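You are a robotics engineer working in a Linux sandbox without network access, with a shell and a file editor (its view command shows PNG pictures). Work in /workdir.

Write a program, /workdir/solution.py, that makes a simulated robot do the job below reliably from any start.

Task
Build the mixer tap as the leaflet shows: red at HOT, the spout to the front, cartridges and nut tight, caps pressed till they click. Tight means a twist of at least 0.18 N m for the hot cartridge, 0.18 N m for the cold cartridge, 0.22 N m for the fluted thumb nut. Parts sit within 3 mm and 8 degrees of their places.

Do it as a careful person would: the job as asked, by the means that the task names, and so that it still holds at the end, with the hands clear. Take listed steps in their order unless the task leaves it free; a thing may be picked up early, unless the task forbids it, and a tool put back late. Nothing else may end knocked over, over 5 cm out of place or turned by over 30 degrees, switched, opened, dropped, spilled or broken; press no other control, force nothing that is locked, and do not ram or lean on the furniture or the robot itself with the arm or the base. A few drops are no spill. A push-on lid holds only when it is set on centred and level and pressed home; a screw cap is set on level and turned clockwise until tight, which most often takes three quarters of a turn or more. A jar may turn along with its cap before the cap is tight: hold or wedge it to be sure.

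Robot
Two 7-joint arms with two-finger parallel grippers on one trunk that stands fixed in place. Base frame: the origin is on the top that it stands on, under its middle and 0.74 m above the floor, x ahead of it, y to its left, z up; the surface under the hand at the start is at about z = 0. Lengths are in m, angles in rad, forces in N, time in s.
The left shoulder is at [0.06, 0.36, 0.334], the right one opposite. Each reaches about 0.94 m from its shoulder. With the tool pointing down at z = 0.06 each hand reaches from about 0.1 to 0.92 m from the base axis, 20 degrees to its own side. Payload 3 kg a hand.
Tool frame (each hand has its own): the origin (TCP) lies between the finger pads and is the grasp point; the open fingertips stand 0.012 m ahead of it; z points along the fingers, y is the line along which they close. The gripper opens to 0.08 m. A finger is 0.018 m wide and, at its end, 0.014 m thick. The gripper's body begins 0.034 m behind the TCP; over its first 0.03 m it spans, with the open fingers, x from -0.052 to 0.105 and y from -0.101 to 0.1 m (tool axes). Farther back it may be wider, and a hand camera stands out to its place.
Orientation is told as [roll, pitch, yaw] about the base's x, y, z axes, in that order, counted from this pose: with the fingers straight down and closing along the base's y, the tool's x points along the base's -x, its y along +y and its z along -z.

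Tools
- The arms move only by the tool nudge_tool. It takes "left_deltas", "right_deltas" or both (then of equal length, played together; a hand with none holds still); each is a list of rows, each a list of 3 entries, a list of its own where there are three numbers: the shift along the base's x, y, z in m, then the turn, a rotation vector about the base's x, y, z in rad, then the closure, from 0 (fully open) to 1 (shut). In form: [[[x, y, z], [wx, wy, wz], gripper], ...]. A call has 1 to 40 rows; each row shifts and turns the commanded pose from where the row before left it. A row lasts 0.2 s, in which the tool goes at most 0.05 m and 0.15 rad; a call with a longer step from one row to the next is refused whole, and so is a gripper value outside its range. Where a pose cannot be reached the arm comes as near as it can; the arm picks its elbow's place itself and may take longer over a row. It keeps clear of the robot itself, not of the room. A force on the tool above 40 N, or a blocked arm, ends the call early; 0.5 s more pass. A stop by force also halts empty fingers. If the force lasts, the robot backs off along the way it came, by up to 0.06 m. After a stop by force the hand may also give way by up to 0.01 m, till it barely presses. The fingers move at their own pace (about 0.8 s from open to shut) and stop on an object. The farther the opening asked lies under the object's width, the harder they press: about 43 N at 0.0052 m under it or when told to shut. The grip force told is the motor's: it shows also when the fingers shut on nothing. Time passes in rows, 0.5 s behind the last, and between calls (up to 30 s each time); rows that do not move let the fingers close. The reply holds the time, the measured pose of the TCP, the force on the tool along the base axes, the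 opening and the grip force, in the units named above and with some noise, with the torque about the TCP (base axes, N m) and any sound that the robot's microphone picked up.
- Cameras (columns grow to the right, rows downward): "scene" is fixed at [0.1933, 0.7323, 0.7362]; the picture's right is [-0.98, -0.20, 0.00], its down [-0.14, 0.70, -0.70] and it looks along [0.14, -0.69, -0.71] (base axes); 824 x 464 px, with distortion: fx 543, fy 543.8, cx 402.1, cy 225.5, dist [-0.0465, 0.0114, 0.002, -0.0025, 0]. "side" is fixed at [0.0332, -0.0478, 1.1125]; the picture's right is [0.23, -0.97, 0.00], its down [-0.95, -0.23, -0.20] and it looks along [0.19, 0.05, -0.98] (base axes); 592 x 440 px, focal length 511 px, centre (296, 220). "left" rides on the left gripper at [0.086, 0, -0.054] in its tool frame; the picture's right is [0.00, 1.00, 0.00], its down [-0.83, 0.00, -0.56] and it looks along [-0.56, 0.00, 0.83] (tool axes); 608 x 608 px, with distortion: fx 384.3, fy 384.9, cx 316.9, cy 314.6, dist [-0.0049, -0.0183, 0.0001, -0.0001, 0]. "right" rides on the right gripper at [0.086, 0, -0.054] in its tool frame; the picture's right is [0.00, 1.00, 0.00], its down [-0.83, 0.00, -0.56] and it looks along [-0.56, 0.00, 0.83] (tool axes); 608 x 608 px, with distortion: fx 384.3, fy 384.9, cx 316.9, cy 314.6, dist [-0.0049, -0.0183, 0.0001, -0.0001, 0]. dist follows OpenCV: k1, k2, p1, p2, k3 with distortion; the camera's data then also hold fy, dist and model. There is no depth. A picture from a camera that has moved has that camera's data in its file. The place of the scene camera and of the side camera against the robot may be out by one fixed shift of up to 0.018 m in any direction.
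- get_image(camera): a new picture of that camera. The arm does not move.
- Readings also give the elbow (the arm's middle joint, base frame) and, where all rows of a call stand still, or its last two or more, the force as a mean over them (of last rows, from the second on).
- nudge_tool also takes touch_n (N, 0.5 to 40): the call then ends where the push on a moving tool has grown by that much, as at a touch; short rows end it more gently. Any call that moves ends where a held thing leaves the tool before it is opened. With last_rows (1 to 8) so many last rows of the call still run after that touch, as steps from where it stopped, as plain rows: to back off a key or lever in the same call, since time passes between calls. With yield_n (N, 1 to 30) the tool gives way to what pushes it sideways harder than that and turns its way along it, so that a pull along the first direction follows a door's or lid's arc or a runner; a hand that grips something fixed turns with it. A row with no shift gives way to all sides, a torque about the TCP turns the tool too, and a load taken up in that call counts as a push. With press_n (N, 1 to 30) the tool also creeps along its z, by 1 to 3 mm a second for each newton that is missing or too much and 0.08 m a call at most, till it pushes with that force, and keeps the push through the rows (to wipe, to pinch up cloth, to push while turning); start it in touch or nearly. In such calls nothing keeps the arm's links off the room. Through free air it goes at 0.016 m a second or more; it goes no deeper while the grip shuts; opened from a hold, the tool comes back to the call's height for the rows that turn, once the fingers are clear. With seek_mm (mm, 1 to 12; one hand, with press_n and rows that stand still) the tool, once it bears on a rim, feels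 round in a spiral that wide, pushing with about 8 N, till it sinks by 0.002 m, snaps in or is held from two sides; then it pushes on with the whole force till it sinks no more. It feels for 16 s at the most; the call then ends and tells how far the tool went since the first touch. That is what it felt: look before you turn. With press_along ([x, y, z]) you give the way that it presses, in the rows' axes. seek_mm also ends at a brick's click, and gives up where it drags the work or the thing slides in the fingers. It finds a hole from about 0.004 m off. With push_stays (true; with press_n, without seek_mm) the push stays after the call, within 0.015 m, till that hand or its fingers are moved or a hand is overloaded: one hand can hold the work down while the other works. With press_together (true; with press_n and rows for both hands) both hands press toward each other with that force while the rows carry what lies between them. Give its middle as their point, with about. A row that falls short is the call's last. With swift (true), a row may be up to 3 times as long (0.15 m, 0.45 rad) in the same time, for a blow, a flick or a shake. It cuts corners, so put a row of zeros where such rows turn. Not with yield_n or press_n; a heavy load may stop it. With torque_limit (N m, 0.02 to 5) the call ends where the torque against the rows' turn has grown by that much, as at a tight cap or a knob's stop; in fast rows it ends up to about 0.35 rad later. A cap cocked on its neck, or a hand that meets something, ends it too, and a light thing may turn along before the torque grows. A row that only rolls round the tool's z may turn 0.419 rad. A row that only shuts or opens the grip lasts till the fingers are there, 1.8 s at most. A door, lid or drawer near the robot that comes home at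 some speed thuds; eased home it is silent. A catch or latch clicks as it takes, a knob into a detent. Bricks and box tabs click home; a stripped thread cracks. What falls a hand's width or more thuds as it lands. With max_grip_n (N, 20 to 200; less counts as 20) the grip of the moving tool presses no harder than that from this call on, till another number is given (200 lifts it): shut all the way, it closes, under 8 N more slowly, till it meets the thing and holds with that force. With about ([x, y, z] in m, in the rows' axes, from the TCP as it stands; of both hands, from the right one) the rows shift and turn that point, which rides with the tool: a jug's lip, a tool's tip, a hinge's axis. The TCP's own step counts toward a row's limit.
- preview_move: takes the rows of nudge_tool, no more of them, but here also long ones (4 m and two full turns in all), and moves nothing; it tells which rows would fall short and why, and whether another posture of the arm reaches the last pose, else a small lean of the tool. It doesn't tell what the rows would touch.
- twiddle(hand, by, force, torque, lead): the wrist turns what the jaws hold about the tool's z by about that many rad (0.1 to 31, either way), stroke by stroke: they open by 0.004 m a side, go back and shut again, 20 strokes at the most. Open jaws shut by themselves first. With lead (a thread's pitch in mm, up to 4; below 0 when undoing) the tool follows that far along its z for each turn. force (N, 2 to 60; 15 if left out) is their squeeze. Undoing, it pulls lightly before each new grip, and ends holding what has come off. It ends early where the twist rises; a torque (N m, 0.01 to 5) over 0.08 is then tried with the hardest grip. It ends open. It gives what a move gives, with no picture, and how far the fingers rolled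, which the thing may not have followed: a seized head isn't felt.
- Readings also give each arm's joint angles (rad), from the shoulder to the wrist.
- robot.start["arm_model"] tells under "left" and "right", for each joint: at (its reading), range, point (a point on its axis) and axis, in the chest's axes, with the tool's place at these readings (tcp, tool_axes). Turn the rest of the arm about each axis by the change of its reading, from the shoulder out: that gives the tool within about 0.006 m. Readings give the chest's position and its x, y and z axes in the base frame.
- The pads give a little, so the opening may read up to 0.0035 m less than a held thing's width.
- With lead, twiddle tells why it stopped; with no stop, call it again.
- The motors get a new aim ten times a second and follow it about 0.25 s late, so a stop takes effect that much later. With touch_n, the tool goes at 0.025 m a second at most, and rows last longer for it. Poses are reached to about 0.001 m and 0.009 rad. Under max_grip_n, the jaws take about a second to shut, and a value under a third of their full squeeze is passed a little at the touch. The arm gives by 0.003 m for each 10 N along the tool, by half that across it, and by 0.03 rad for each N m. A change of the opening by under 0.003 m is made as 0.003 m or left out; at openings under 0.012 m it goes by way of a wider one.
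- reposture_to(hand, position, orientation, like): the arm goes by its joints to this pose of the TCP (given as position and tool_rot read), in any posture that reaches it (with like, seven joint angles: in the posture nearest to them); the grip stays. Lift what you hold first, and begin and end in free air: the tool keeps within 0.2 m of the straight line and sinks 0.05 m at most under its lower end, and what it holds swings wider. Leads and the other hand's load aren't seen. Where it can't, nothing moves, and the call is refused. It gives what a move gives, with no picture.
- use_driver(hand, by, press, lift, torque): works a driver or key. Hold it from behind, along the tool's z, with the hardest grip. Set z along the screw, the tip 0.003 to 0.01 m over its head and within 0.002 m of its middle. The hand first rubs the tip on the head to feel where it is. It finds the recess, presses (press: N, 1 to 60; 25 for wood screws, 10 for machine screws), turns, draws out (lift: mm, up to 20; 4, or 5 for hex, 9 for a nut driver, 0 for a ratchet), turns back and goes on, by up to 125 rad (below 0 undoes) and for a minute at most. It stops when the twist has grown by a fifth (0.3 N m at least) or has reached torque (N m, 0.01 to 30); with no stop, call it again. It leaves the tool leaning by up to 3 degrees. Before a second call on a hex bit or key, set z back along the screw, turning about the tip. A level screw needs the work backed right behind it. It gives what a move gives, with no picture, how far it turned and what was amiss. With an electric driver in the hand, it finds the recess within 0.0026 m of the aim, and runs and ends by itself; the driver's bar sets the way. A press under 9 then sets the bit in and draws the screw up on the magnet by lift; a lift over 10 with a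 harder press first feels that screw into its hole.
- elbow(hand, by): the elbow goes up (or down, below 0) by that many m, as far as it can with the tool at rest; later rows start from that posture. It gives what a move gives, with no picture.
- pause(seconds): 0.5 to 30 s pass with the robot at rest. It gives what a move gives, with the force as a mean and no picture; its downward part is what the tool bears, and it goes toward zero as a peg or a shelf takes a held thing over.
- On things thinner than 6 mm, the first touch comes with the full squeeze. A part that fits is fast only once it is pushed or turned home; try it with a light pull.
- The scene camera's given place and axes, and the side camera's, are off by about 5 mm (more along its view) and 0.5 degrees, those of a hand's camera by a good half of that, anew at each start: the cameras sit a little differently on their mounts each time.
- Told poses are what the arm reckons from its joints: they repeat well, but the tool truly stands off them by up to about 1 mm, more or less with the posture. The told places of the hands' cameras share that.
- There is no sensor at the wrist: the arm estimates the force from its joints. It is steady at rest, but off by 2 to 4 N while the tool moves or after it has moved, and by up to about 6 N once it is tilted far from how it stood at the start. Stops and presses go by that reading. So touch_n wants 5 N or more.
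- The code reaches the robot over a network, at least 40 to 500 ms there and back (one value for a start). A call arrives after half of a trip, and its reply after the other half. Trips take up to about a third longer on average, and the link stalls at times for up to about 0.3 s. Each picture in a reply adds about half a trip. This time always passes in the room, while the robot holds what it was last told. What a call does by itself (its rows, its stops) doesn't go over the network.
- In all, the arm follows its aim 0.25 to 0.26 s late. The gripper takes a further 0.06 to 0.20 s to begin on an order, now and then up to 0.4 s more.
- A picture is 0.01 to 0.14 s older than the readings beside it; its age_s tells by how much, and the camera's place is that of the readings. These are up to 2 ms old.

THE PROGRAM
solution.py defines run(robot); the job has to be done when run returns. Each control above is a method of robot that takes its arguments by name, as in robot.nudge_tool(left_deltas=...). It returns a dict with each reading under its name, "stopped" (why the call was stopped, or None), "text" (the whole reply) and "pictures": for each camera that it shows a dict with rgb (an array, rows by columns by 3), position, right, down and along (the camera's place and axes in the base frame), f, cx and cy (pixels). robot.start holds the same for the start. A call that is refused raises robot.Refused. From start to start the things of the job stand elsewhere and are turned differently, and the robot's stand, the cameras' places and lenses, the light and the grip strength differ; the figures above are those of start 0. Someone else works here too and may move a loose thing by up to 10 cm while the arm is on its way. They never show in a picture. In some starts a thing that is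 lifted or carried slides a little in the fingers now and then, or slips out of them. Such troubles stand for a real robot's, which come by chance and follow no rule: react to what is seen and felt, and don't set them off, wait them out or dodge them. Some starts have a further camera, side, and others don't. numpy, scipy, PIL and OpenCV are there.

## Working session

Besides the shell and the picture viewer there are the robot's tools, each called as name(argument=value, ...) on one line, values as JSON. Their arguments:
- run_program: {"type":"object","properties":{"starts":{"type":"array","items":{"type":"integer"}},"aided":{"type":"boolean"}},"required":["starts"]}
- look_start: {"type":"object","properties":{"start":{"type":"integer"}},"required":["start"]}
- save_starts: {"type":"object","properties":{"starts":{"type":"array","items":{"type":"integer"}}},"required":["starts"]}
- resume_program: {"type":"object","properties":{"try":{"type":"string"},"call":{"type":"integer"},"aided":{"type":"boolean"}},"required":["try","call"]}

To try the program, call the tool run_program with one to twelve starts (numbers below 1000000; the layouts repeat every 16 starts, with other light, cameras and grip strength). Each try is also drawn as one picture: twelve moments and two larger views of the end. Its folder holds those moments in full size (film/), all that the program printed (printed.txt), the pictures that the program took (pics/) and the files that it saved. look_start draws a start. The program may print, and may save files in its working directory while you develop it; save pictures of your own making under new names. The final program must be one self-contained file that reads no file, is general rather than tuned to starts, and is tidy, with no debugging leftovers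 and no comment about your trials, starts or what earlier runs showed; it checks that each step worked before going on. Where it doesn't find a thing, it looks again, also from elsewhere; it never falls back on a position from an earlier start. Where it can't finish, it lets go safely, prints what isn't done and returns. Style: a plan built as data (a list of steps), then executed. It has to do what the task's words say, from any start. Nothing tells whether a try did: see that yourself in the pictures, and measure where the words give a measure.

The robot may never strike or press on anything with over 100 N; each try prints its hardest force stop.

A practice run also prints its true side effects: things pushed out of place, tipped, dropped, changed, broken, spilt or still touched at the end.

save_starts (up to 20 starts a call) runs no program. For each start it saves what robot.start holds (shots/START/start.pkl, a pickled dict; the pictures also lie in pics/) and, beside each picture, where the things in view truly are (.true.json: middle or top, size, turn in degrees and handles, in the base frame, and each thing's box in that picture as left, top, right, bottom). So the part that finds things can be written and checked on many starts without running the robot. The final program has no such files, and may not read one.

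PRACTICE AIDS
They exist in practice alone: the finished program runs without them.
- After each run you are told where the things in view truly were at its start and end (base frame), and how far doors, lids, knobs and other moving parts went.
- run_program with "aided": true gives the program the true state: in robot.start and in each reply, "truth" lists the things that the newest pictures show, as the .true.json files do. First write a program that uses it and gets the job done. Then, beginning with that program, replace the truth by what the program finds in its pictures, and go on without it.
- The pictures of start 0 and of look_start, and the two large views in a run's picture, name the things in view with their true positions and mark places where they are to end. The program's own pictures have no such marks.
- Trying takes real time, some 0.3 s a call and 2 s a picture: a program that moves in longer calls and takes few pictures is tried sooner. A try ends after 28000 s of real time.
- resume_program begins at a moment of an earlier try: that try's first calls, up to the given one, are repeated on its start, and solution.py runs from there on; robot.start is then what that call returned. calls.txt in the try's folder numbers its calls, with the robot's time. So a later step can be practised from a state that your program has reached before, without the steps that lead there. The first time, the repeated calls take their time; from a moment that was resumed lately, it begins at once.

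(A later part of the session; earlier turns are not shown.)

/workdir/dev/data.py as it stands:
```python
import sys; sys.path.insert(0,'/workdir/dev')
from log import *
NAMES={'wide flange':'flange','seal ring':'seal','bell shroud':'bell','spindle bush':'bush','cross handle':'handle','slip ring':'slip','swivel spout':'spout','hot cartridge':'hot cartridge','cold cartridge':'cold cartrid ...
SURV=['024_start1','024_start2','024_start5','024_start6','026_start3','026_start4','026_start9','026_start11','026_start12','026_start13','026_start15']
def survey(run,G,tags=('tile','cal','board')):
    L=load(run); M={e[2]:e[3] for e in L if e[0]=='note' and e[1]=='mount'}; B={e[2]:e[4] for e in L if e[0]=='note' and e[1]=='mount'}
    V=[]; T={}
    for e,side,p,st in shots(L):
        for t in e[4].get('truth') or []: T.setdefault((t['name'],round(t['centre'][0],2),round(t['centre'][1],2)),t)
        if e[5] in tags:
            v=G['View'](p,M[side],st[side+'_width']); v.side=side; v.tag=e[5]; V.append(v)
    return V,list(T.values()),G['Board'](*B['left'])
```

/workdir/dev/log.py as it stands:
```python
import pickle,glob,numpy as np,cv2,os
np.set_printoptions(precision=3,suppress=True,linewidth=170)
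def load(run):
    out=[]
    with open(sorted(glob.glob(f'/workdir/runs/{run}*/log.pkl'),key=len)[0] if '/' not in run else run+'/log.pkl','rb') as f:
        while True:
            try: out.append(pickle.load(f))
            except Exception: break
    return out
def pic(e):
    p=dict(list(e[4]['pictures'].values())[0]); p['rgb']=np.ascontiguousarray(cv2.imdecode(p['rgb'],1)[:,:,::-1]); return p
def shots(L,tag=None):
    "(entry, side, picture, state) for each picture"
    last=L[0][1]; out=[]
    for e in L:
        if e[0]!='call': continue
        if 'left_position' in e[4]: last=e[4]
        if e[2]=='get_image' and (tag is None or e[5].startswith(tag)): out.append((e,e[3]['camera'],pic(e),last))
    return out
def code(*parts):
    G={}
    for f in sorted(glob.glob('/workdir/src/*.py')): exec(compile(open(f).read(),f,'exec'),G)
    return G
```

```bash
cd /workdir && cat src/75_steps.py src/80_plan.py; cat dev/resume.py; cat dev/mk.sh; cat dev/final.py
```

```text
# ---------------------------------------------------------------- the steps

@dataclass(frozen=True)
class Survey:
    def __str__(self):
        return 'find the board and the parts'

    def do(self, job):
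        job.room.settle_round(job.find_board())
        views = job.survey()
        job.search()
        job.first_views = [] if job.missing() else views


@dataclass(frozen=True)
class Fit:
    """Takes a part and sets it on a seat. Heights are those of its foot, in mm."""
    part: str
    seat: str
    entry: float
    caught: float
    home: float
    push: float = 0
    yaw: float = 0

    def __str__(self):
        return f'set the {self.part} on the {self.seat} seat'

    def do(self, job):
        kind = KINDS[self.part]
        count = kind.limbs or 18
        yaws = job.room.board.yaw + self.yaw + np.arange(count) * 2 * np.pi / count
        heights = self.entry * MM, self.caught * MM, self.home * MM
        goal = Goal(lambda arm: arm.board.seat(self.seat), *heights, yaws, self.push)
        part = job.fallen_home(kind, self.seat, goal) or job.deliver(job.fetch(kind, goal), goal)
        job.room.fitted[self.seat, self.home] = part
        tag(job, 'done ' + kind.name); job.arms[0].look()
        job.arms[0].leave()


@dataclass(frozen=True)
class Centre:
    """Pinches a seal together with its seat from two sides, so that it cannot stay caught on the seat's rim."""
    seat: str
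    tips: float     # the height of the fingertips

    def __str__(self):
        return f'centre the seal on the {self.seat} seat'

    def do(self, job):
        seal = job.topmost()
        for yaw in job.room.board.yaw + np.radians([45, 135]):
            job.arms[0].leave()
            job.pinch(lambda arm: point(arm.board.seat(self.seat), self.tips * MM + FINGERTIPS), yaw, 46 * MM,
                      job.stack(self.seat), seal.kind.grip)
        tag(job, 'centred')
        sits = seal_sits(job.arms[0].look(), seal)
        job.arms[0].leave()
        if not sits:
            job.unseat('the seal does not sit as it should')


@dataclass(frozen=True)
class Tighten:
    """Screws the topmost part of a seat down until it is tight."""
    seat: str
    grip: float     # the height of the grasp point over the part's foot
    home: float
    pitch: float
    torque: float

    def __str__(self):
        return f'tighten the part on the {self.seat} seat'

    @staticmethod
    def awkwardness(way):
        """The cost of a folded elbow, and of a wrist that has too little room for half a turn."""
        kinematics = way.arm.chain
        clockwise = -np.sign(kinematics.forward(way.joints)[3][6, 2])
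        off_centre = way.joints[6] + clockwise * np.pi / 2 - (kinematics.low[6] + kinematics.high[6]) / 2
        return 5 * max(0, way.joints[3] - 2.6) + abs(off_centre)

    def screw(self, job, part, by):
        """Turns the part on by an angle, or off by one below 0. True where the twist rose to the torque."""
        count = part.kind.flats or 12
        way = job.stand_over(lambda arm: point(arm.board.seat(self.seat), part.foot[2] + self.grip * MM),
                             part.yaw + np.arange(count) * 2 * np.pi / count, (2 * part.kind.radius + 12) * MM,
                             job.stack(self.seat), self.awkwardness)
        arm = way.arm
        tag(job, 'tighten')
        job.refused.append(way)
        arm.glide(way.pose.moved(0.03 * UP), 0.02)
        if not job.reach(arm, way.pose):
            raise Trouble(f'the hand does not come down round the {part.kind.name}')
        reply = arm.move('twiddle', hand=arm.side, by=by, force=20, torque=self.torque * (1 if by > 0 else 2),
                         lead=float(np.copysign(self.pitch, by)))
        arm.take_measured_pose()
        arm.opening = float(arm.read('width'))
        rolled = np.copysign(float(re.search(r'fingers rolled: (\S+)', reply['text'])[1]), by)
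        part.foot[2] = max(self.home * MM, part.foot[2] - rolled / (2 * np.pi) * self.pitch * MM)
        note(job, 'twiddle', part.kind.name, rolled, part.foot[2], reply['stopped'])
        if arm.opening < way.opening - 5 * MM:
            arm.set_opening(way.opening)
        if 'passed its limit' in reply['text']:
            raise Trouble(f'the hand was stopped while turning the {part.kind.name}')
        job.refused.pop()
        arm.leave()
        return 'rose to the torque' in reply['text']

    def do(self, job):
        part, jams = job.topmost(), 0
        top = (self.home + part.kind.height) * MM
        for _ in range(20):
            if jams < 2 and self.screw(job, part, 3 * np.pi):
                height = job.touch_top(self.seat, top + 0.014, top - 3 * MM, 0.0)
                job.arms[0].leave()
                note(job, 'gauge', part.kind.name, height and height - top)
                part.foot[2] = (height or top) - part.kind.height * MM
                if height and height < top + 1.8 * MM:
                    return
                jams += 1
        self.screw(job, part, -9.5 * np.pi)
        job.unseat(f'the {part.kind.name} does not come tight')


@dataclass(frozen=True)
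class Press:
    """Presses the topmost part of a seat home with the fingertips."""
    seat: str
    opening: float
    home: float
    slack: float    # how far over its home it may end
    click: bool = False

    def __str__(self):
        return f'press the part on the {self.seat} seat home'

    def do(self, job):
        part = job.topmost()
        reach = (part.kind.height + 12) * MM
        way = job.stand_over(lambda arm: point(arm.board.seat(self.seat), self.home * MM + reach),
                             job.room.board.yaw + np.arange(8) * np.pi / 4, self.opening * MM, job.stack(self.seat))
        arm = way.arm
        tag(job, 'press ' + part.kind.name)
        arm.glide(way.pose.moved(0.02 * UP), 0.02)
        job.link.sounds.clear()
        for force in (6, 14, 27, 36):
            arm.feel(way.pose.moved(-0.014 * UP), force, 2 * MM if force < 10 else 0.7 * MM)
            over = arm.read('position')[2] - way.pose.at[2]
            clicked = self.click and any('snap' in sound or 'click' in sound for sound in job.link.sounds)
            note(job, 'press', part.kind.name, self.home * MM + over, list(job.link.sounds), force)
            home = clicked or (abs(over) < self.slack * MM and force > (30 if self.click else 10))
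            arm.glide(way.pose.moved((over + 2 * MM) * UP), 0.01)
            if home:
                break
        arm.leave()
        if not home:
            job.unseat(f'the {part.kind.name} does not go home')
        part.foot[2] = self.home * MM


@dataclass(frozen=True)
class Swivel:
    """Turns the spout on its post until it points to the front, or by some degrees to the left of it."""
    offset: float
    slack: float
    clamped: bool = False  # under the tight nut, which a turn may loosen

    def __str__(self):
        return 'turn the spout to the front'

    def do(self, job):
        spout = next(part for part in job.stack('middle') if part.kind.name == 'spout')
        wanted = job.room.board.yaw + np.pi + np.radians(self.offset)
        tube = point(0.084 * heading(wanted), spout.foot[2] + 0.042)
        for _ in range(4):
            arm = job.arms[0]
            tag(job, 'spout')
            views = arm.look_at(spout.foot + tube * [0.7, 0.7, 0.4], 0.2, 0, (0.6, 0.45, 0.75, 0.3))
            if not views:
                job.use(arm.other)
                continue
            seen = replace(spout, foot=point(arm.board.seat('middle'), spout.foot[2]), yaw=wanted)
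            spout.yaw = refine(views[0], seen, yaw=0.5).yaw
            note(job, 'swivel', np.degrees(spout.yaw - wanted), self.offset)
            if abs(spout.yaw - wanted) < np.radians(self.slack):
                return
            job.pinch(lambda arm: point(arm.board.seat('middle'), 0) + tube, wanted, FULL_OPENING, [spout])
            job.arms[0].leave()
            if self.clamped:
                raise Undone('the spout had to be turned under the nut')
        raise Trouble('the spout does not turn to the front')


# ---------------------------------------------------------------- the plan

SIDES = ('hot', 'cold')
PLAN = [
    Survey(),
    *(Fit('flange', seat, entry=50.4, caught=29, home=24) for seat in SIDES),
    *(step for seat in SIDES for step in (
        Fit('seal', seat, entry=50.4, caught=48.8, home=46),
        Centre(seat, tips=42))),
    *(step for seat in SIDES for step in (
        Fit(f'{seat} cartridge', seat, entry=51, caught=48.5, home=45),
        Tighten(seat, grip=27, home=41, pitch=1.5, torque=0.32))),
    *(Fit('bell', seat, entry=97.7, caught=39, home=34) for seat in SIDES),
    *(Fit('bush', seat, entry=97.7, caught=84, home=77) for seat in SIDES),
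    *(step for seat in SIDES for step in (
        Fit('handle', seat, entry=97.7, caught=94, home=85, push=14),
        Press(seat, opening=13, home=77.4, slack=1))),
    *(step for seat, colour in zip(SIDES, ('red', 'blue')) for step in (
        Fit(f'{colour} cap', seat, entry=97.7, caught=95, home=93, push=10),
        Press(seat, opening=0, home=91.7, slack=0.6, click=True))),
    Fit('slip ring', 'middle', entry=93.6, caught=72, home=40),
    Fit('spout', 'middle', entry=93.6, caught=52, home=45, yaw=np.pi + np.radians(4)),
    Fit('slip ring', 'middle', entry=93.6, caught=81.5, home=77),
    Swivel(offset=4, slack=2.5),  # tightening the nut drags the spout back by about as much
    Fit('nut', 'middle', entry=93.6, caught=91.7, home=88.9),
    Tighten('middle', grip=15.5, home=82, pitch=1.25, torque=0.38),
    Swivel(offset=0, slack=6, clamped=True)]
TRIES = 8


def run(robot):
    robot = Spy(robot)
    job = Job(robot)
    number, troubles = 0, Counter()
    while number < len(PLAN) and max(troubles.values(), default=0) < TRIES:
        step = PLAN[number]
        note(job, 'step', str(step))
        try:
            job.recover()
            step.do(job)
            job.refused.clear()
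            number += 1
        except Trouble as trouble:
            print(f'While trying to {step}: {trouble}.')
            note(job, 'trouble', str(step), str(trouble))
            troubles[number] += trouble.weight
            number -= isinstance(trouble, Undone)
    job.finish()
    print(f'Not done: {"; ".join(map(str, PLAN[number:]))}.' if number < len(PLAN) else 'The tap is built.')
    robot.close()


def resume(done, fell=None, until=None, run=None):
    "Practice only: takes the first steps as done."
    steps = PLAN[1:done]
    class Again(Survey):
        def do(self, job):
            for arm in job.arms:
                arm.opening = float(arm.read('width'))
            for arm in sorted(job.arms, key=lambda a: a.pose.at[2]):
                arm.leave()
            job.room.settle_round(job.find_board())
            job.calibrate(job.use(job.arms[0]))
            for s in steps:
                if isinstance(s, Fit):
                    job.room.fitted[s.seat, s.home] = Part(KINDS[s.part], point(job.room.board.seat(s.seat), s.home * MM), job.room.board.yaw + s.yaw)
                if isinstance(s, (Tighten, Press)):
                    job.topmost().foot[2] = s.home * MM
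            job.survey()
            job.first_views = old_views(job, run); print(len(job.first_views), "old views")
            if fell is not None:
                job.room.fell_near = np.array(fell) * MM
    PLAN[:] = [Again()] + PLAN[done:until]


def old_views(job, run):
    import glob, json
    out = []
    for f in sorted(glob.glob(f'/workdir/runs/{run}/pics/0[0-5]*.json'))[1:]:
        c = json.load(open(f)); arm = next((a for a in job.arms if f.endswith(a.side + '.json')), None)
        if arm and '/000' not in f and 0.35 < c['position'][2] < 0.41:
            c['rgb'] = cv2.imread(f[:-4] + 'png')[:, :, ::-1]
            v = View(c, arm.mount, 0.08, arm); at = v.from_tool(np.zeros(3))
            _, lean, yaw = Rotation.from_matrix((v.from_tool(np.eye(3)) - at).T @ FINGERS_DOWN).as_euler('xyz')
            v.pose = Pose(at, yaw, lean); out.append(v)
    return out
#!/bin/bash
cd /workdir; cat src/00_head.py dev/spy.py $(ls src/*.py | tail -n +2) > solution.py; python -m py_compile solution.py && wc -l solution.py
import glob,re,sys
s=''.join(open(f).read() for f in sorted(glob.glob('/workdir/src/*.py')))
out=[l for l in s.split('\n') if not re.match(r"\s*(note\(|tag\(|robot = Spy\(|robot\.close\(\))",l)]
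s='\n'.join(out).rstrip('\n')+'\n'
assert not re.search(r'\b(note|tag|Spy)\(',s)
open(sys.argv[1] if len(sys.argv)>1 else '/workdir/solution.py','w').write(s); print(len(out),'lines')
```

```bash
cd /workdir && bash dev/mk.sh; cat dev/resume.py >> solution.py; echo "resume(23,(386,-87,60),25,'047_start47')" >> solution.py; tail -3 solution.py
```

```text
2569 solution.py
            v.pose = Pose(at, yaw, lean); out.append(v)
    return out
resume(23,(386,-87,60),25,'047_start47')
```

resume_program(try="047_start47", call=688, aided=true)

```text
start 47: the program ran to its end; ended at 1757 s after 119 calls; force stops 1, the hardest at 40 N; side effects: none; picture: runs/048_start47/film.png
truly, at the start (base frame, m): wide flange middle [0.494, 0.064, 0.005], turned -15.0 degrees; seal ring middle [0.262, 0.457, 0.027], turned -84.0 degrees; bell shroud middle [0.104, 0.235, 0.022], turned -35.0 degrees; spindle bush middle [0.366, 0.354, 0.006], turned 43.0 degrees; cross handle middle [0.496, 0.167, 0.007], turned -168.0 degrees; slip ring middle [0.274, 0.35, 0.027], turned -84.0 degrees; wide flange middle [0.302, -0.409, 0.005], turned -165.0 degrees; seal ring middle [0.351, -0.12, 0.027], turned -92.0 degrees; bell shroud middle [0.269, -0.258, 0.022], turned 87.0 degrees; spindle bush middle [0.171, -0.179, 0.006], turned -92.0 degrees; cross handle middle [0.502, -0.058, 0.007], turned -6.0 degrees; slip ring middle [0.348, -0.228, 0.027], turned -92.0 degrees; swivel spout middle [0.228, 0.142, 0.023], turned 128.0 degrees; hot cartridge middle [0.268, 0.403, 0.034], turned -84.0 degrees; index cap middle [0.41, 0.389, 0.006], turned -72.0 degrees; cold cartridge middle [0.35, -0.174, 0.034], turned -92.0 degrees
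truly, at the end (base frame, m): wide flange middle [0.369, 0.148, 0.029], turned 5.0 degrees; seal ring middle [0.37, -0.008, 0.049], turned 178.0 degrees; bell shroud middle [0.37, 0.149, 0.056], turned 26.0 degrees; spindle bush middle [0.37, 0.148, 0.083], turned 4.0 degrees; cross handle middle [0.369, 0.148, 0.084], turned 180.0 degrees; slip ring middle [0.371, 0.07, 0.043], turned -80.0 degrees; wide flange middle [0.369, -0.008, 0.029], turned -146.0 degrees; seal ring middle [0.37, 0.148, 0.049], turned -81.0 degrees; bell shroud middle [0.369, -0.008, 0.056], turned 103.0 degrees; spindle bush middle [0.37, -0.008, 0.083], turned -152.0 degrees; cross handle middle [0.37, -0.007, 0.084], turned -180.0 degrees; slip ring middle [0.353, -0.244, 0.027], turned -91.0 degrees; swivel spout middle [0.32, 0.068, 0.066], turned -87.0 degrees; hot cartridge middle [0.37, 0.148, 0.069], turned -55.0 degrees; index cap middle [0.37, 0.148, 0.099], turned -64.0 degrees; cold cartridge middle [0.37, -0.008, 0.069], turned 22.0 degrees
8 old views
While trying to set the spout on the middle seat: the spout slipped out of the right hand.
The tap is built.
real 186 cpu 24
```

```bash
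cd /workdir && bash dev/mk.sh; python - <<'E'
import solution as s
for i,p in enumerate(s.PLAN): print(i,p)
E
cat dev/resume.py >> solution.py; echo "resume(21,(386,-87,60),23,'047_start47')" >> solution.py; tail -1 solution.py; cat runs/047_start47/printed.txt | tail -22
```

```text
2569 solution.py
0 find the board and the parts
1 set the flange on the hot seat
2 set the flange on the cold seat
3 set the seal on the hot seat
4 centre the seal on the hot seat
5 set the seal on the cold seat
6 centre the seal on the cold seat
7 set the hot cartridge on the hot seat
8 tighten the part on the hot seat
9 set the cold cartridge on the cold seat
10 tighten the part on the cold seat
11 set the bell on the hot seat
12 set the bell on the cold seat
13 set the bush on the hot seat
14 set the bush on the cold seat
15 set the handle on the hot seat
16 press the part on the hot seat home
17 set the handle on the cold seat
18 press the part on the cold seat home
19 set the red cap on the hot seat
20 press the part on the hot seat home
21 set the blue cap on the cold seat
22 press the part on the cold seat home
23 set the slip ring on the middle seat
24 set the spout on the middle seat
25 set the slip ring on the middle seat
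26 turn the spout to the front
27 set the nut on the middle seat
28 tighten the part on the middle seat
29 turn the spout to the front
resume(21,(386,-87,60),23,'047_start47')
dropped flange; While trying to set the flange on the cold seat: the flange slipped out of the right hand.
While trying to set the cold cartridge on the cold seat: the cold cartridge slipped out of the right hand.
While trying to set the cold cartridge on the cold seat: the cold cartridge slipped out of the right hand.
While trying to set the cold cartridge on the cold seat: the cold cartridge did not go onto its place.
While trying to set the cold cartridge on the cold seat: the cold cartridge slipped out of the right hand.
dropped handle; While trying to set the handle on the cold seat: the handle slipped out of the left hand.
While trying to set the handle on the cold seat: the handle slipped out of the right hand.
dropped red cap; While trying to set the red cap on the hot seat: the red cap slipped out of the left hand.
dropped blue cap; While trying to set the blue cap on the cold seat: the blue cap slipped out of the left hand.
While trying to set the blue cap on the cold seat: what looks like the blue cap does not come to stand.
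While trying to set the blue cap on the cold seat: what looks like the blue cap does not come to stand.
While trying to set the blue cap on the cold seat: what looks like the blue cap does not come to stand.
While trying to set the blue cap on the cold seat: what looks like the blue cap does not come to stand.
While trying to set the blue cap on the cold seat: what looks like the blue cap does not come to stand.
While trying to set the blue cap on the cold seat: what looks like the blue cap does not come to stand.
While trying to set the blue cap on the cold seat: what looks like the blue cap does not come to stand.
Not done: set the blue cap on the cold seat; press the part on the cold seat home; set the slip ring on the middle seat; set the spout on the middle seat; set the slip ring on the middle seat; turn the spout to the front; set the nut on the middle seat; tighten the part on the middle seat; turn the spout to the front.
real 3265 cpu 562
```

resume_program(try="047_start47", call=688, aided=true)

```text
start 47: the program ran to its end; ended at 2168 s after 276 calls; force stops 0; side effects: none; picture: runs/049_start47/film.png
truly, at the start (base frame, m): wide flange middle [0.494, 0.064, 0.005], turned -15.0 degrees; seal ring middle [0.262, 0.457, 0.027], turned -84.0 degrees; bell shroud middle [0.104, 0.235, 0.022], turned -35.0 degrees; spindle bush middle [0.366, 0.354, 0.006], turned 43.0 degrees; cross handle middle [0.496, 0.167, 0.007], turned -168.0 degrees; slip ring middle [0.274, 0.35, 0.027], turned -84.0 degrees; wide flange middle [0.302, -0.409, 0.005], turned -165.0 degrees; seal ring middle [0.351, -0.12, 0.027], turned -92.0 degrees; bell shroud middle [0.269, -0.258, 0.022], turned 87.0 degrees; spindle bush middle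 [0.171, -0.179, 0.006], turned -92.0 degrees; cross handle middle [0.502, -0.058, 0.007], turned -6.0 degrees; slip ring middle [0.348, -0.228, 0.027], turned -92.0 degrees; swivel spout middle [0.228, 0.142, 0.023], turned 128.0 degrees; hot cartridge middle [0.268, 0.403, 0.034], turned -84.0 degrees; index cap middle [0.41, 0.389, 0.006], turned -72.0 degrees; cold cartridge middle [0.35, -0.174, 0.034], turned -92.0 degrees
truly, at the end (base frame, m): wide flange middle [0.369, 0.148, 0.029], turned 5.0 degrees; bell shroud middle [0.37, 0.149, 0.056], turned 26.0 degrees; cross handle middle [0.369, 0.148, 0.084], turned 180.0 degrees; slip ring middle [0.274, 0.35, 0.027], turned -84.0 degrees; wide flange middle [0.369, -0.008, 0.029], turned -146.0 degrees; bell shroud middle [0.369, -0.008, 0.056], turned 103.0 degrees; spindle bush middle [0.37, -0.008, 0.083], turned -152.0 degrees; cross handle middle [0.37, -0.007, 0.084], turned -180.0 degrees; slip ring middle [0.353, -0.244, 0.027], turned -91.0 degrees; swivel spout middle [0.228, 0.142, 0.023], turned 128.0 degrees; index cap middle [0.37, 0.148, 0.099], turned -64.0 degrees; index cap middle [0.368, -0.008, 0.103], turned -74.0 degrees; fluted thumb nut middle [0.22, -0.058, 0.01], turned -38.0 degrees
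8 old views
While trying to set the blue cap on the cold seat: the blue cap did not go onto its place.
While trying to set the blue cap on the cold seat: the blue cap did not go onto its place.
While trying to set the blue cap on the cold seat: the blue cap did not go onto its place.
While trying to set the blue cap on the cold seat: the blue cap did not go onto its place.
While trying to set the blue cap on the cold seat: the blue cap did not go onto its place.
While trying to set the blue cap on the cold seat: the blue cap did not go onto its place.
While trying to set the blue cap on the cold seat: the blue cap did not go onto its place.
While trying to set the blue cap on the cold seat: the blue cap did not go onto its place.
Not done: set the blue cap on the cold seat; press the part on the cold seat home.
real 712 cpu 38
```

```bash
cd /workdir && OMP_NUM_THREADS=1 python dev/notes.py 049_start47 | cut -c1-230 | head -120; cat dev/show.py dev/crop.py
```

```text
60 plan blue cap left [386, -87, 17] yaw -1.8 lean 0.5 
74 in blue cap 96.7/93.0
75 TROUBLE the blue cap did not go onto its place
78 in blue cap -0.6/0.0
87 plan blue cap left [229, -170, 14] yaw -1.3 lean 0 
102 in blue cap 96.3/93.0
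103 TROUBLE the blue cap did not go onto its place
106 in blue cap 0.0/0.0
115 plan blue cap left [230, -167, 14] yaw -0.3 lean 0 
130 in blue cap 96.1/93.0
131 TROUBLE the blue cap did not go onto its place
134 in blue cap -1.3/0.0
143 plan blue cap left [229, -170, 14] yaw -1.3 lean 0 
158 in blue cap 96.5/93.0
159 TROUBLE the blue cap did not go onto its place
162 in blue cap -0.5/0.0
171 plan blue cap left [229, -167, 14] yaw -4.2 lean 0 
186 in blue cap 96.6/93.0
187 TROUBLE the blue cap did not go onto its place
190 in blue cap -0.6/0.0
199 plan blue cap left [230, -170, 14] yaw -4.2 lean 0 
214 in blue cap 96.4/93.0
215 TROUBLE the blue cap did not go onto its place
218 in blue cap -0.3/0.0
227 plan blue cap left [230, -170, 14] yaw -4.2 lean 0 
242 in blue cap 96.3/93.0
243 TROUBLE the blue cap did not go onto its place
246 in blue cap -0.1/0.0
255 plan blue cap left [230, -170, 14] yaw -4.2 lean 0 
270 in blue cap 96.3/93.0
271 TROUBLE the blue cap did not go onto its place
import sys; sys.path.insert(0,'/workdir/dev')
from data import *
def brief(run,a=0,b=10**9,calls=True):
    L=load(run); n=0
    for e in L[1:]:
        if e[0] in('call','refused'): n=e[1]
        if not a<=n<=b: continue
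        if e[0]=='note': print('   NOTE',*[np.round(x,4) if isinstance(x,(float,np.ndarray)) else x for x in e[1:]])
        elif e[0]=='refused': print(n,'REFUSED',e[2],e[4][:150])
        elif calls:
            r=e[4]; kw=e[3]; side=kw.get('hand') or kw.get('camera') or ('left' if 'left_deltas' in kw else 'right')
            extra=[l[:110] for l in r['text'].split('\n') if l.startswith(('stopped','heard','the ','fingers','left hand','right hand'))]
            opts={k:v for k,v in kw.items() if k in('touch_n','press_n','seek_mm')}
            if 'left_position' in r: print(n,f"{r['time_s']:.0f}s",e[2][:5],side[0],e[5],opts or '',(np.array(r[side+'_position'])*1000).round(1).tolist(),r[side+'_tool_rot'],'F',r[side+'_force'],'w',r[side+'_width'],r[side+'_grip_force'],*extra)
            else: print(n,e[2],side[0],e[5],*extra)
if __name__=='__main__': brief(sys.argv[1],*map(int,sys.argv[2:]))
import sys; sys.path.insert(0,'/workdir/dev')
from log import *
def crops(run,a,b,at,half=70,size=280,cols=5):
    G=code(); L=load(run); out=[]
    for e,side,p,st in shots(L):
        if a<=e[1]<=b:
            v=G['View'](p,np.zeros(6),0.05); u=v.project(np.array(at,float))
            if not(0<u[0]<608 and 0<u[1]<608): continue
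            im=cv2.resize(cv2.getRectSubPix(p['rgb'],(2*half,2*half),tuple(map(float,u))),(size,size),interpolation=cv2.INTER_CUBIC)[:,:,::-1].copy()
            cv2.putText(im,str(e[1]),(3,15),0,0.5,(0,255,255)); out.append(im)
    out+=[out[0]*0]*(-len(out)%cols)
    cv2.imwrite('/workdir/tmp/a.png',np.vstack([np.hstack(out[i:i+cols]) for i in range(0,len(out),cols)]))
if __name__=='__main__': crops(sys.argv[1],int(sys.argv[2]),int(sys.argv[3]),[float(x)/1e3 for x in sys.argv[4].split(',')],*map(int,sys.argv[5:]))
```

```bash
cd /workdir && cat src/60_grasp.py src/37_fallen.py
```

```text
# ---------------------------------------------------------------- choosing how to take and to set down

@dataclass(frozen=True)
class Hold:
    """How a part sits between the jaws."""
    kind: Kind
    foot: np.ndarray    # in the tool frame
    lean: float         # the lean of the tool at which the part is upright, or as nearly so as it can be set down
    twist: float        # the part's yaw less the tool's
    across: float       # its size between the jaws
    surface: np.ndarray  # points on it, in the tool frame
    loose: bool = False  # only good for putting it aside
    fallen: Fallen = None  # a part that is not held upright, in the tool frame

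    @property
    def tilt(self):
        """What the part keeps of its tilt when it is set down."""
        return self.fallen.moved(0, attitude(0, self.lean)).tilt if self.fallen else 0.0

    def pose(self, foot, yaw):
        """The pose of the tool that has the part upright at this place with this yaw."""
        return Pose(foot - attitude(yaw - self.twist, self.lean) @ self.foot, yaw - self.twist, self.lean)

    def foot_at(self, tcp, axes):
        return tcp + axes @ self.foot

    def openings(self):
        return [min(0.078, self.across + 2 * clear * MM) for clear in (10, 4)]

    def narrowest(self):
        width = min(self.across, (self.kind.squashed or self.kind.width) * MM)
        return min(0.6 * width, width - 4.3 * MM)

    def fits(self, width):
        """Whether the jaws are as far apart as they should be in this hold."""
        if self.loose:
            return self.narrowest() < width < self.across + 4 * MM
        kind = self.kind
        return (kind.squashed or kind.width) - 3 < width / MM < kind.width + (4.5 if kind.flats else 3)


def upright_holds(part, loose):
    """The ways to take an upright part, each as a cost, a pose and a hold; the least leaning first."""
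    kind = part.kind
    by_spokes, between_spokes = kind.limbs > 1 and loose, kind.limbs > 1 and not loose
    count = 4 if kind.limbs and not loose else kind.flats or (12 if kind.limbs == 1 else 24)
    across = SPOKES_ACROSS if by_spokes else 2 * kind.radius * MM
    for lean in LEANS:
        sine, cosine = np.sin(lean), np.cos(lean)
        tips = max(kind.tips, 1.8 - part.foot[2] / MM)
        if kind.height < 6 and tips > kind.tips and 0 < lean < (np.inf if kind.squashed and not loose else 0.6):
            continue  # slanting fingertips would ride up over so thin a ring, or push a soft one aside
        if between_spokes and lean:
            if lean < 0.5:
                continue  # the fingertips would wedge on a spoke; leaned farther, their corners fit between two
            tips = 5.5
        foot = -MM * np.array([max(0, 12 * sine - 9 * cosine), 0, tips + 12 * cosine + 9 * sine]) @ attitude(0, lean)
        for twist in (np.arange(count) + 0.5 * (kind.limbs and not by_spokes)) * 2 * np.pi / count:
            hold = Hold(kind, foot, lean, twist, across, kind.footprint(twist) @ attitude(0, lean) + foot, by_spokes)
            yield 2.5 * lean, hold.pose(part.foot, part.yaw), hold


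def contact_points(part, jaws):
    """For each jaw, as they close along this line, the points at which it meets a part; and the size between them."""
    kind = part.kind
    points = np.vstack([MM * (radius * circle(48) + z * UP) for radius, low, high in (kind.drum, *kind.brass)
                        for z in np.linspace(low, high, 8)]) @ part.axes.T + part.foot
    along = points @ jaws
    contacts = [points[abs(along - end) < 0.5 * MM] for end in (along.min(), along.max())]
    return contacts, SPOKES_ACROSS if kind.limbs > 1 else max(np.ptp(along), bool(kind.hole) * kind.height * MM)


def set_down(part, pose, across, righting):
    """The hold in which a fallen part, taken at this pose, comes nearest to upright on the table."""
    held = part.moved(-pose.at @ pose.axes, pose.axes.T)
    surface, axes = held.foot + part.kind.hull() @ held.axes.T, held.axes
    hand = hand_surface(0.06, 0.022)
    best, on_edge = None, 5 * MM * (part.kind.height > part.kind.radius)  # how far it may fall onto its edge
    for lean in [pose.lean] + righting * list(np.arange(STEEP_LEANS[0], STEEP_LEANS[-1] + 0.01, 0.05)):
        turned = attitude(0, lean)
        lowest = (surface @ turned[2]).min()
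        tilt = np.arccos(np.clip(turned[2] @ axes[:, 2], -1, 1))
        fall = MM + lowest - (hand @ turned[2]).min()  # what it falls when the hand is as low as it goes
        if best is None or (tilt < best.tilt - 0.04 and fall < (on_edge if tilt > 1.2 else 3 * MM)):
            foot = point(turned @ held.middle, lowest) @ turned
            best = Hold(part.kind, foot, lean, bearing(turned @ axes[:, 0]), across, surface, True, held)
    return best


def fallen_grasp(part, room, yaw, lean):
    """The best place for the jaws on a fallen part at one attitude: its cost, the pose and the size between them."""
    axes = attitude(yaw, lean)
    contacts, across = contact_points(part, axes[:, 1])
    hand = hand_surface(round(min(0.078, across + 0.008), 3), 0.012) @ axes.T
    places = part.middle + grid(span(0.024, 1.5 * MM), [0], span(0.024, 1.5 * MM)) @ axes.T
    sides = (np.moveaxis((side - places[:, None]) @ axes, -1, 0) for side in contacts)
    covered = np.min([np.mean((abs(x) < 8 * MM) & (abs(z - MM) < 10 * MM), 1) for x, _, z in sides], 0)
    if not covered.any():
        return None
    costs = 2 * (1 - covered / covered.max()) + 20 * norm(places - part.middle - 3 * MM * part.axes[:, 2], axis=1)
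    possible = (covered > 0.25 * covered.max()) & (places[:, 2] + hand[:, 2].min() > 1.2 * MM)
    order = np.flatnonzero(possible)[np.argsort(costs[possible])]
    for some in np.split(order, range(12, len(order), 12)) if len(order) else ():
        gaps = room.gap(hand + places[some, None])
        if gaps.max() > MM:
            costs = costs[some] + np.where(gaps > MM, np.clip(1 - gaps / (4 * MM), 0, 1), np.inf)
            return costs.min(), Pose(places[some[costs.argmin()]], yaw, lean), across
    return None


def fallen_holds(part, room, righting):
    """The ways to take a fallen part, the best first: so that leaning the hand rights it, or else anyhow."""
    steps = np.arange(0, 24, (3 if np.sin(part.tilt) < 0.2 else 12) if righting else 1)
    attitudes = grid(bearing(part.axes[:, 2]) + steps * np.pi / 12, STEEP_LEANS if righting else LEANS)
    gripped = part.nozzle() if righting and part.kind.nozzle and part.tilt > 0.8 else part
    most_tilt = 1.73 if part.tilt > 2 else part.kind.steady  # from upside down it takes two turns
    found = []
    for cost, pose, across in filter(None, (fallen_grasp(gripped, room, *some) for some in attitudes)):
        hold = set_down(part, pose, across, righting)
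        if not righting or hold.tilt < most_tilt:
            cost += 8 * max(0, hold.tilt - 0.05) if righting else 20 + 50 * across
            found.append((cost + 0.5 * abs(pose.lean) + 0.3 * abs(hold.lean), pose, hold))
    return sorted(found, key=lambda entry: entry[0])


def passed_round(part):
    """What the open jaws need not be checked against, since they pass round it."""
    return [] if part.kind.limbs or isinstance(part, Fallen) else [part]


@dataclass(frozen=True)
class Approach:
    """A way down to a pose: the arm, the pose, the place in free air from which it comes, and the jaws' opening."""
    arm: Arm
    pose: Pose
    gate: Pose
    opening: float
    joints: np.ndarray
    cost: float


def approach(arm, pose, openings, without=(), above=0.0):
    """The way straight down to a pose from at least that far above it, or None where there is none."""
    if hand_at(pose, openings[0])[:, 2].min() < 0.8 * MM:
        return None
    for penalty, opening in enumerate(openings):
        gap = arm.room.gap(hand_at(pose, opening), without)
        if gap > 3 * MM:
            break
    joints, strain = arm.posture(pose) if gap > 0.8 * MM else (None, 0)
    if joints is None:
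        return None
    resting = arm.other.resting_joints()
    robot_gap = arm.gaps(joints, resting)[1]
    if robot_gap < -0.01 or arm.gap_of_wrist(joints) < 0:
        return None
    for out, behind in ((0, arm), (0.04, arm), (0.04, arm.other), (0.08, arm), (0.08, arm.other)):
        outward = point(out * heading(behind.bearing_to(pose.at)), 0)
        gate = pose.level(max(TRAVEL_HEIGHT, pose.at[2] + above)).moved(outward)
        high, high_strain = arm.posture(gate)
        if high is not None and abs(high - joints).max() < 1 and min(arm.gaps(high, resting)) > 0.018:
            tight = np.clip(1 - gap / 0.006, 0, 1) + 3 * np.clip(1 - robot_gap / 0.03, 0, 2)
            cost = (strain + high_strain) / 2 + tight + 0.3 * penalty + 10 * out
            return Approach(arm, pose, gate, opening, joints, cost)
    return None


@dataclass(frozen=True)
class Goal:
    """Where a part is to go. Heights are those of its foot."""
    spot: Callable      # its place on the table or the board, as a given arm finds it
    entry: float        # the top of what it has to pass over
    caught: float       # the highest at which it may be let go
    home: float
    yaws: np.ndarray
    push: float = 0     # the force that it needs to stay

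    def foot(self, arm, z):
        return point(self.spot(arm), z)


def cheapest(approaches, extra):
    """The approach with the least cost, with an extra cost added to each; or None."""
    return min(filter(None, approaches), key=lambda way: way.cost + extra(way), default=None)


def delivery(arm, hold, goal, refused):
    """The best way to bring a held part to its goal, as low as the hand can go; or None."""
    for z in np.linspace(goal.home, goal.caught - 0.7 * MM, 4):
        poses = [hold.pose(goal.foot(arm, z), yaw) for yaw in goal.yaws]
        best = cheapest((approach(arm, pose, hold.openings()[1:], above=goal.entry + 0.025 - z)
                         for pose in poses if not like_any(arm, pose, refused)),
                        lambda way: 0.1 * abs(way.joints[6] - arm.read('joint angles')[6]))
        if best:
            return replace(best, cost=best.cost + 0.3 * (z - goal.home) / (goal.caught - goal.home))
    return None


def like_any(arm, pose, refused):
    return any(old.arm is arm and norm(old.pose.at - pose.at) < 0.02 and abs(old.pose.lean - pose.lean) < 0.1
               and abs(wrap(old.pose.yaw - pose.yaw)) < 0.4 for old in refused)


def righting_test(arms, hold):
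    """A function that tells whether a held part, laid down at a place with a yaw, stands there or can be righted."""
    if hold.tilt < hold.kind.steady:
        return lambda foot, yaw: True
    room = arms[0].room
    origin = point(room.board.xy - [0.15, 0], 0)
    laid = hold.pose(origin, 0)
    part = hold.fallen.moved(laid.at, laid.axes)
    holds = fallen_holds(part, replace(room, board=None, parts=[part], racks=[], fitted={}), True)[:3]

    def test(foot, yaw):
        there = ((Pose(foot + turn(UP, yaw) @ (pose.at - origin), pose.yaw + yaw, pose.lean), again)
                 for _, pose, again in holds)
        ways = (approach(arm, pose, again.openings()) for pose, again in there for arm in arms)
        return any(way and way.cost < 1.5 for way in ways)
    return test


def choose_grasp(arms, part, goal, refused):
    """The best approach and hold by which a part can be taken and, if there is a goal, brought to it."""
    @lru_cache(None)
    def delivery_cost(arm, lean, twist):
        found = delivery(arm, replace(hold, twist=twist), goal, refused)
        return found.cost if found else np.inf

    best, least = (None, None), np.inf
    period = part.kind.limbs and 2 * np.pi / part.kind.limbs
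    if isinstance(part, Fallen):
        holds = (entry for righting in (True, False) for entry in fallen_holds(part, arms[0].room, righting))
    else:
        holds = upright_holds(part, loose=goal is None)
    for own_cost, pose, hold in takewhile(lambda entry: entry[0] < least, holds):
        for switching, arm in enumerate(arms):
            cost = own_cost + 0.4 * switching
            if cost < least and not like_any(arm, pose, refused):
                found = approach(arm, pose, hold.openings(), passed_round(part))
                if found and cost + found.cost < least:
                    twist = round(wrap(hold.twist, period), 3) if period else 0
                    cost += found.cost + (delivery_cost(arm, hold.lean, twist) if goal else 0)
                    if cost < least:
                        best, least = (found, hold), cost
    return best


# ---------------------------------------------------------------- parts that lie anyhow

@dataclass(eq=False)
class Fallen:
    """A part that does not stand on the table as it should."""
    kind: Kind
    foot: np.ndarray
    axes: np.ndarray
    score: float = 0.0

    @property
    def middle(self):
        return self.foot + self.axes @ self.kind.middle

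    @property
    def tilt(self):
        return np.arccos(np.clip(self.axes[2, 2], -1, 1))

    def settled(self):
        """The same as an ordinary part, if it does stand on the table."""
        stands = self.tilt < 0.01 and self.foot[2] < 3 * MM
        return Part(self.kind, point(self.foot, 0), bearing(self.axes[:, 0])) if stands else self

    def moved(self, shift, rotation):
        return replace(self, foot=shift + rotation @ self.foot, axes=rotation @ self.axes)

    def on_edge(self):
        """A flat round part as it stands when it is let go nearly on its edge; None for any other."""
        kind = self.kind
        if kind.limbs or kind.height > kind.radius or abs(self.tilt - np.pi / 2) > 0.19:
            return None
        axes = turn(UP, bearing(self.axes[:, 2])) @ turn([0, 1, 0], np.pi / 2)
        return Fallen(kind, point(self.middle, kind.drum[0] * MM) - axes @ kind.middle, axes)

    def nozzle(self):
        """The nozzle of a spout, as a part of its own."""
        distance, height, radius = self.kind.nozzle[0]
        foot = self.foot + distance * MM * self.axes[:, 0]
        return Fallen(replace(self.kind, drum=(radius, 0, 2 * height)), foot, self.axes)

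    def posts(self):
        kind = self.kind
        balls, radii = kind.balls()
        posts = [post(at, radius, at[2] + radius) for at, radius in zip(self.foot + balls @ self.axes.T, radii)]
        for radius, low, high in np.multiply((kind.drum, *kind.brass), MM):
            ends = self.foot + np.outer([low, high], self.axes[:, 2])
            flat = radius * np.sin(self.tilt)
            top, inward = ends[:, 2].max() + flat, min(flat, (high - low) / 2) * self.axes[:, 2]
            if kind.hole and self.on_edge():
                thin = kind.height / 2 * MM
                aside = (radius - thin) * np.cross(UP, self.axes[:, 2])
                posts.append(post(self.middle - aside, thin, top, self.middle + aside))
            else:
                posts.append(post(ends[0] + inward, radius, top, ends[1] - inward))
        return posts


def drum_outline(drum, feet, axes, origin):
    """For many poses of a drum, points round its outline as seen from the origin, and the outward way at each.

    A radius below 0 stands for a hole.
    """
    radius, low, high = np.multiply(drum, MM, dtype=np.float32)
    axis = axes[:, None, :, 2]
    middle = feet[:, None] + axis * (low + high) / 2
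    sight = unit(middle - origin)
    side = unit(np.cross(axis, sight) + 1e-6)
    up, deep = np.cross(sight, side), np.cross(axis, side)
    facing = dot(axis, sight)
    angles = np.r_[(np.arange(12) + 0.5) * np.pi / 6, 0, 0, np.pi, np.pi]
    cosine, sine = heading(angles).T[:, :, None].astype(np.float32)
    ends = np.r_[np.sign(sine[:12, 0]), -0.5, 0.5, -0.5, 0.5][:, None].astype(np.float32) * np.sign(dot(axis, up))
    points = middle + radius * (cosine * side + sine * np.sign(facing) * deep) + ends * axis * (high - low) / 2
    return points, unit((abs(facing) + 0.01) * cosine * side + sine * up)


def limb_outline(kind, feet, axes, origin):
    """The same for the limbs of a part."""
    core, along = kind.limb_points(0, 0)
    radius = norm(kind.limb_points(1, 0)[0] - core, axis=1)[::2, None].astype(np.float32)
    core, along = (v[::2].astype(np.float32) @ axes.swapaxes(1, 2) for v in (core, along))
    aside = unit(np.cross(along, core + feet[:, None] - origin))
    return feet[:, None] + np.hstack([core + radius * aside, core - radius * aside]), np.hstack([aside, -aside])


def outlines(kind, feet, axes, origin):
    """The outlines of the pieces of a part, each with its tint."""
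    origin = origin.astype(np.float32)
    drums = [kind.drum] + [(-kind.hole, *kind.drum[1:])] * bool(kind.hole)
    found = [(kind.tint, *drum_outline(drum, feet, axes, origin)) for drum in drums]
    found += [(golden, *drum_outline(drum, feet, axes, origin)) for drum in kind.brass[::2]]
    return found + ([(kind.tint, *limb_outline(kind, feet, axes, origin))] if kind.limbs else [])


def colour_fit(views, kind, feet, axes, blur):
    """For many poses of a part, how well its colours stand out along its outline, from -1 to 1."""
    total, weight = 0, 0
    for view in views:
        for tint, points, outward in outlines(kind, feet, axes, view.origin):
            on, off = (view.project(points + side * blur * outward) for side in (-1, 1))
            seen = sample(view.unhidden, (on + off) / 2)
            total += np.sum(seen * contrast(kind, *(sample(view.tinted(tint), pixels) for pixels in (on, off))), 1)
            weight += np.sum(0.6 * seen + 0.4, 1)
    return total / weight


def rim_fit(views, kind, feet, axes):
    """For many poses of a part, how sharply the edges show that it turns to the camera, from 0 to 1."""
    under = kind.under or [(radius, kind.height - height) for radius, height in kind.rims]
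    rims = [(*rim, 1) for rim in kind.rims] + [(*rim, -1) for rim in under]
    ring = circle(20)
    radii, heights, ends = np.repeat(rims, len(ring), 0).T[..., None]
    ring, back = np.tile(ring, (len(rims), 1)), axes.swapaxes(1, 2)
    on_rims, radial = feet[:, None] + MM * (radii * ring + heights * UP) @ back, ring @ back
    total, weight = 0, 0
    for view in views:
        toward = unit(view.origin - on_rims)
        shown = ends * dot(toward, back[:, None, 2]) > 0.15
        shown |= (radii > 0.92 * kind.drum[0]) & (dot(toward, radial) > 0)
        edges = [(on_rims, np.cross(back[:, None, 2], radial), shown[..., 0])]
        edges += [(points, np.cross(outward, toward[:, :1]), 1)
                  for _, points, outward in outlines(kind, feet, axes, view.origin)]
        for points, ways, shown in edges:
            across, along, seen = edge_slopes(view, points, ways)
            sharp = np.clip(across - along, 0, None)
            total += np.sum(shown * seen * sharp / (sharp + 0.03), 1)
            weight += np.sum(shown * (0.6 * seen + 0.4), 1)
    return total / (weight + 10)


def newness(changes, part):
    """How plainly views of what has changed show a part as new; below 0 where they show its place as it was."""
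    points, total, weight = part.foot + part.kind.hull(0.9) @ part.axes.T, 0, 8
    for view in changes:
        pixels = view.project(points)
        seen, new = sample(view.unhidden, pixels), sample(maximum_filter(view.tinted(part.kind.tint), 3), pixels)
        total, weight = total + seen @ (contrast(part.kind, new, 0) - 0.3), weight + seen.sum()
    return total / weight


def fittest(middles, axes, scores, count, crowd, shift, spin):
    """The numbers of the best poses that differ by so much, with no more than a crowd of them at one place."""
    order, best = np.argsort(-scores), []
    while len(best) < count and len(order):
        best.append(order[0])
        apart = norm(middles[order] - middles[order[0]], axis=1)
        turned = np.sum(axes[order] * axes[order[0]], (1, 2)) < 1 + 2 * np.cos(spin)
        crowded = np.sum(norm(middles[best] - middles[order[0]], axis=1) < 0.02) >= crowd
        order = order[apart > 0.02 if crowded else (apart > shift) | turned]
    return best


def evolve(score, middles, axes, rounds, places, random):
    """Poses ever nearer to those that score best at some places: in each round the best breed others round them."""
    for parents, children, shift, spin in rounds:
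        scores = np.concatenate([score(middles[i:i + 2000], axes[i:i + 2000]) for i in range(0, len(middles), 2000)])
        best = fittest(middles, axes, scores, parents, parents / places, 2 * shift, 2 * spin)
        sizes = np.sqrt(np.arange(children) / children)[:, None]
        middles = np.vstack(middles[best, None] + shift * sizes * random.normal(size=(len(best), children, 3)))
        spins = Rotation.from_rotvec(np.vstack(spin * sizes * random.normal(size=(len(best), children, 3))))
        axes = spins.as_matrix() @ np.repeat(axes[best], children, 0)
        middles, axes = middles.astype(np.float32), axes.astype(np.float32)
    return middles, axes, scores[best]
```

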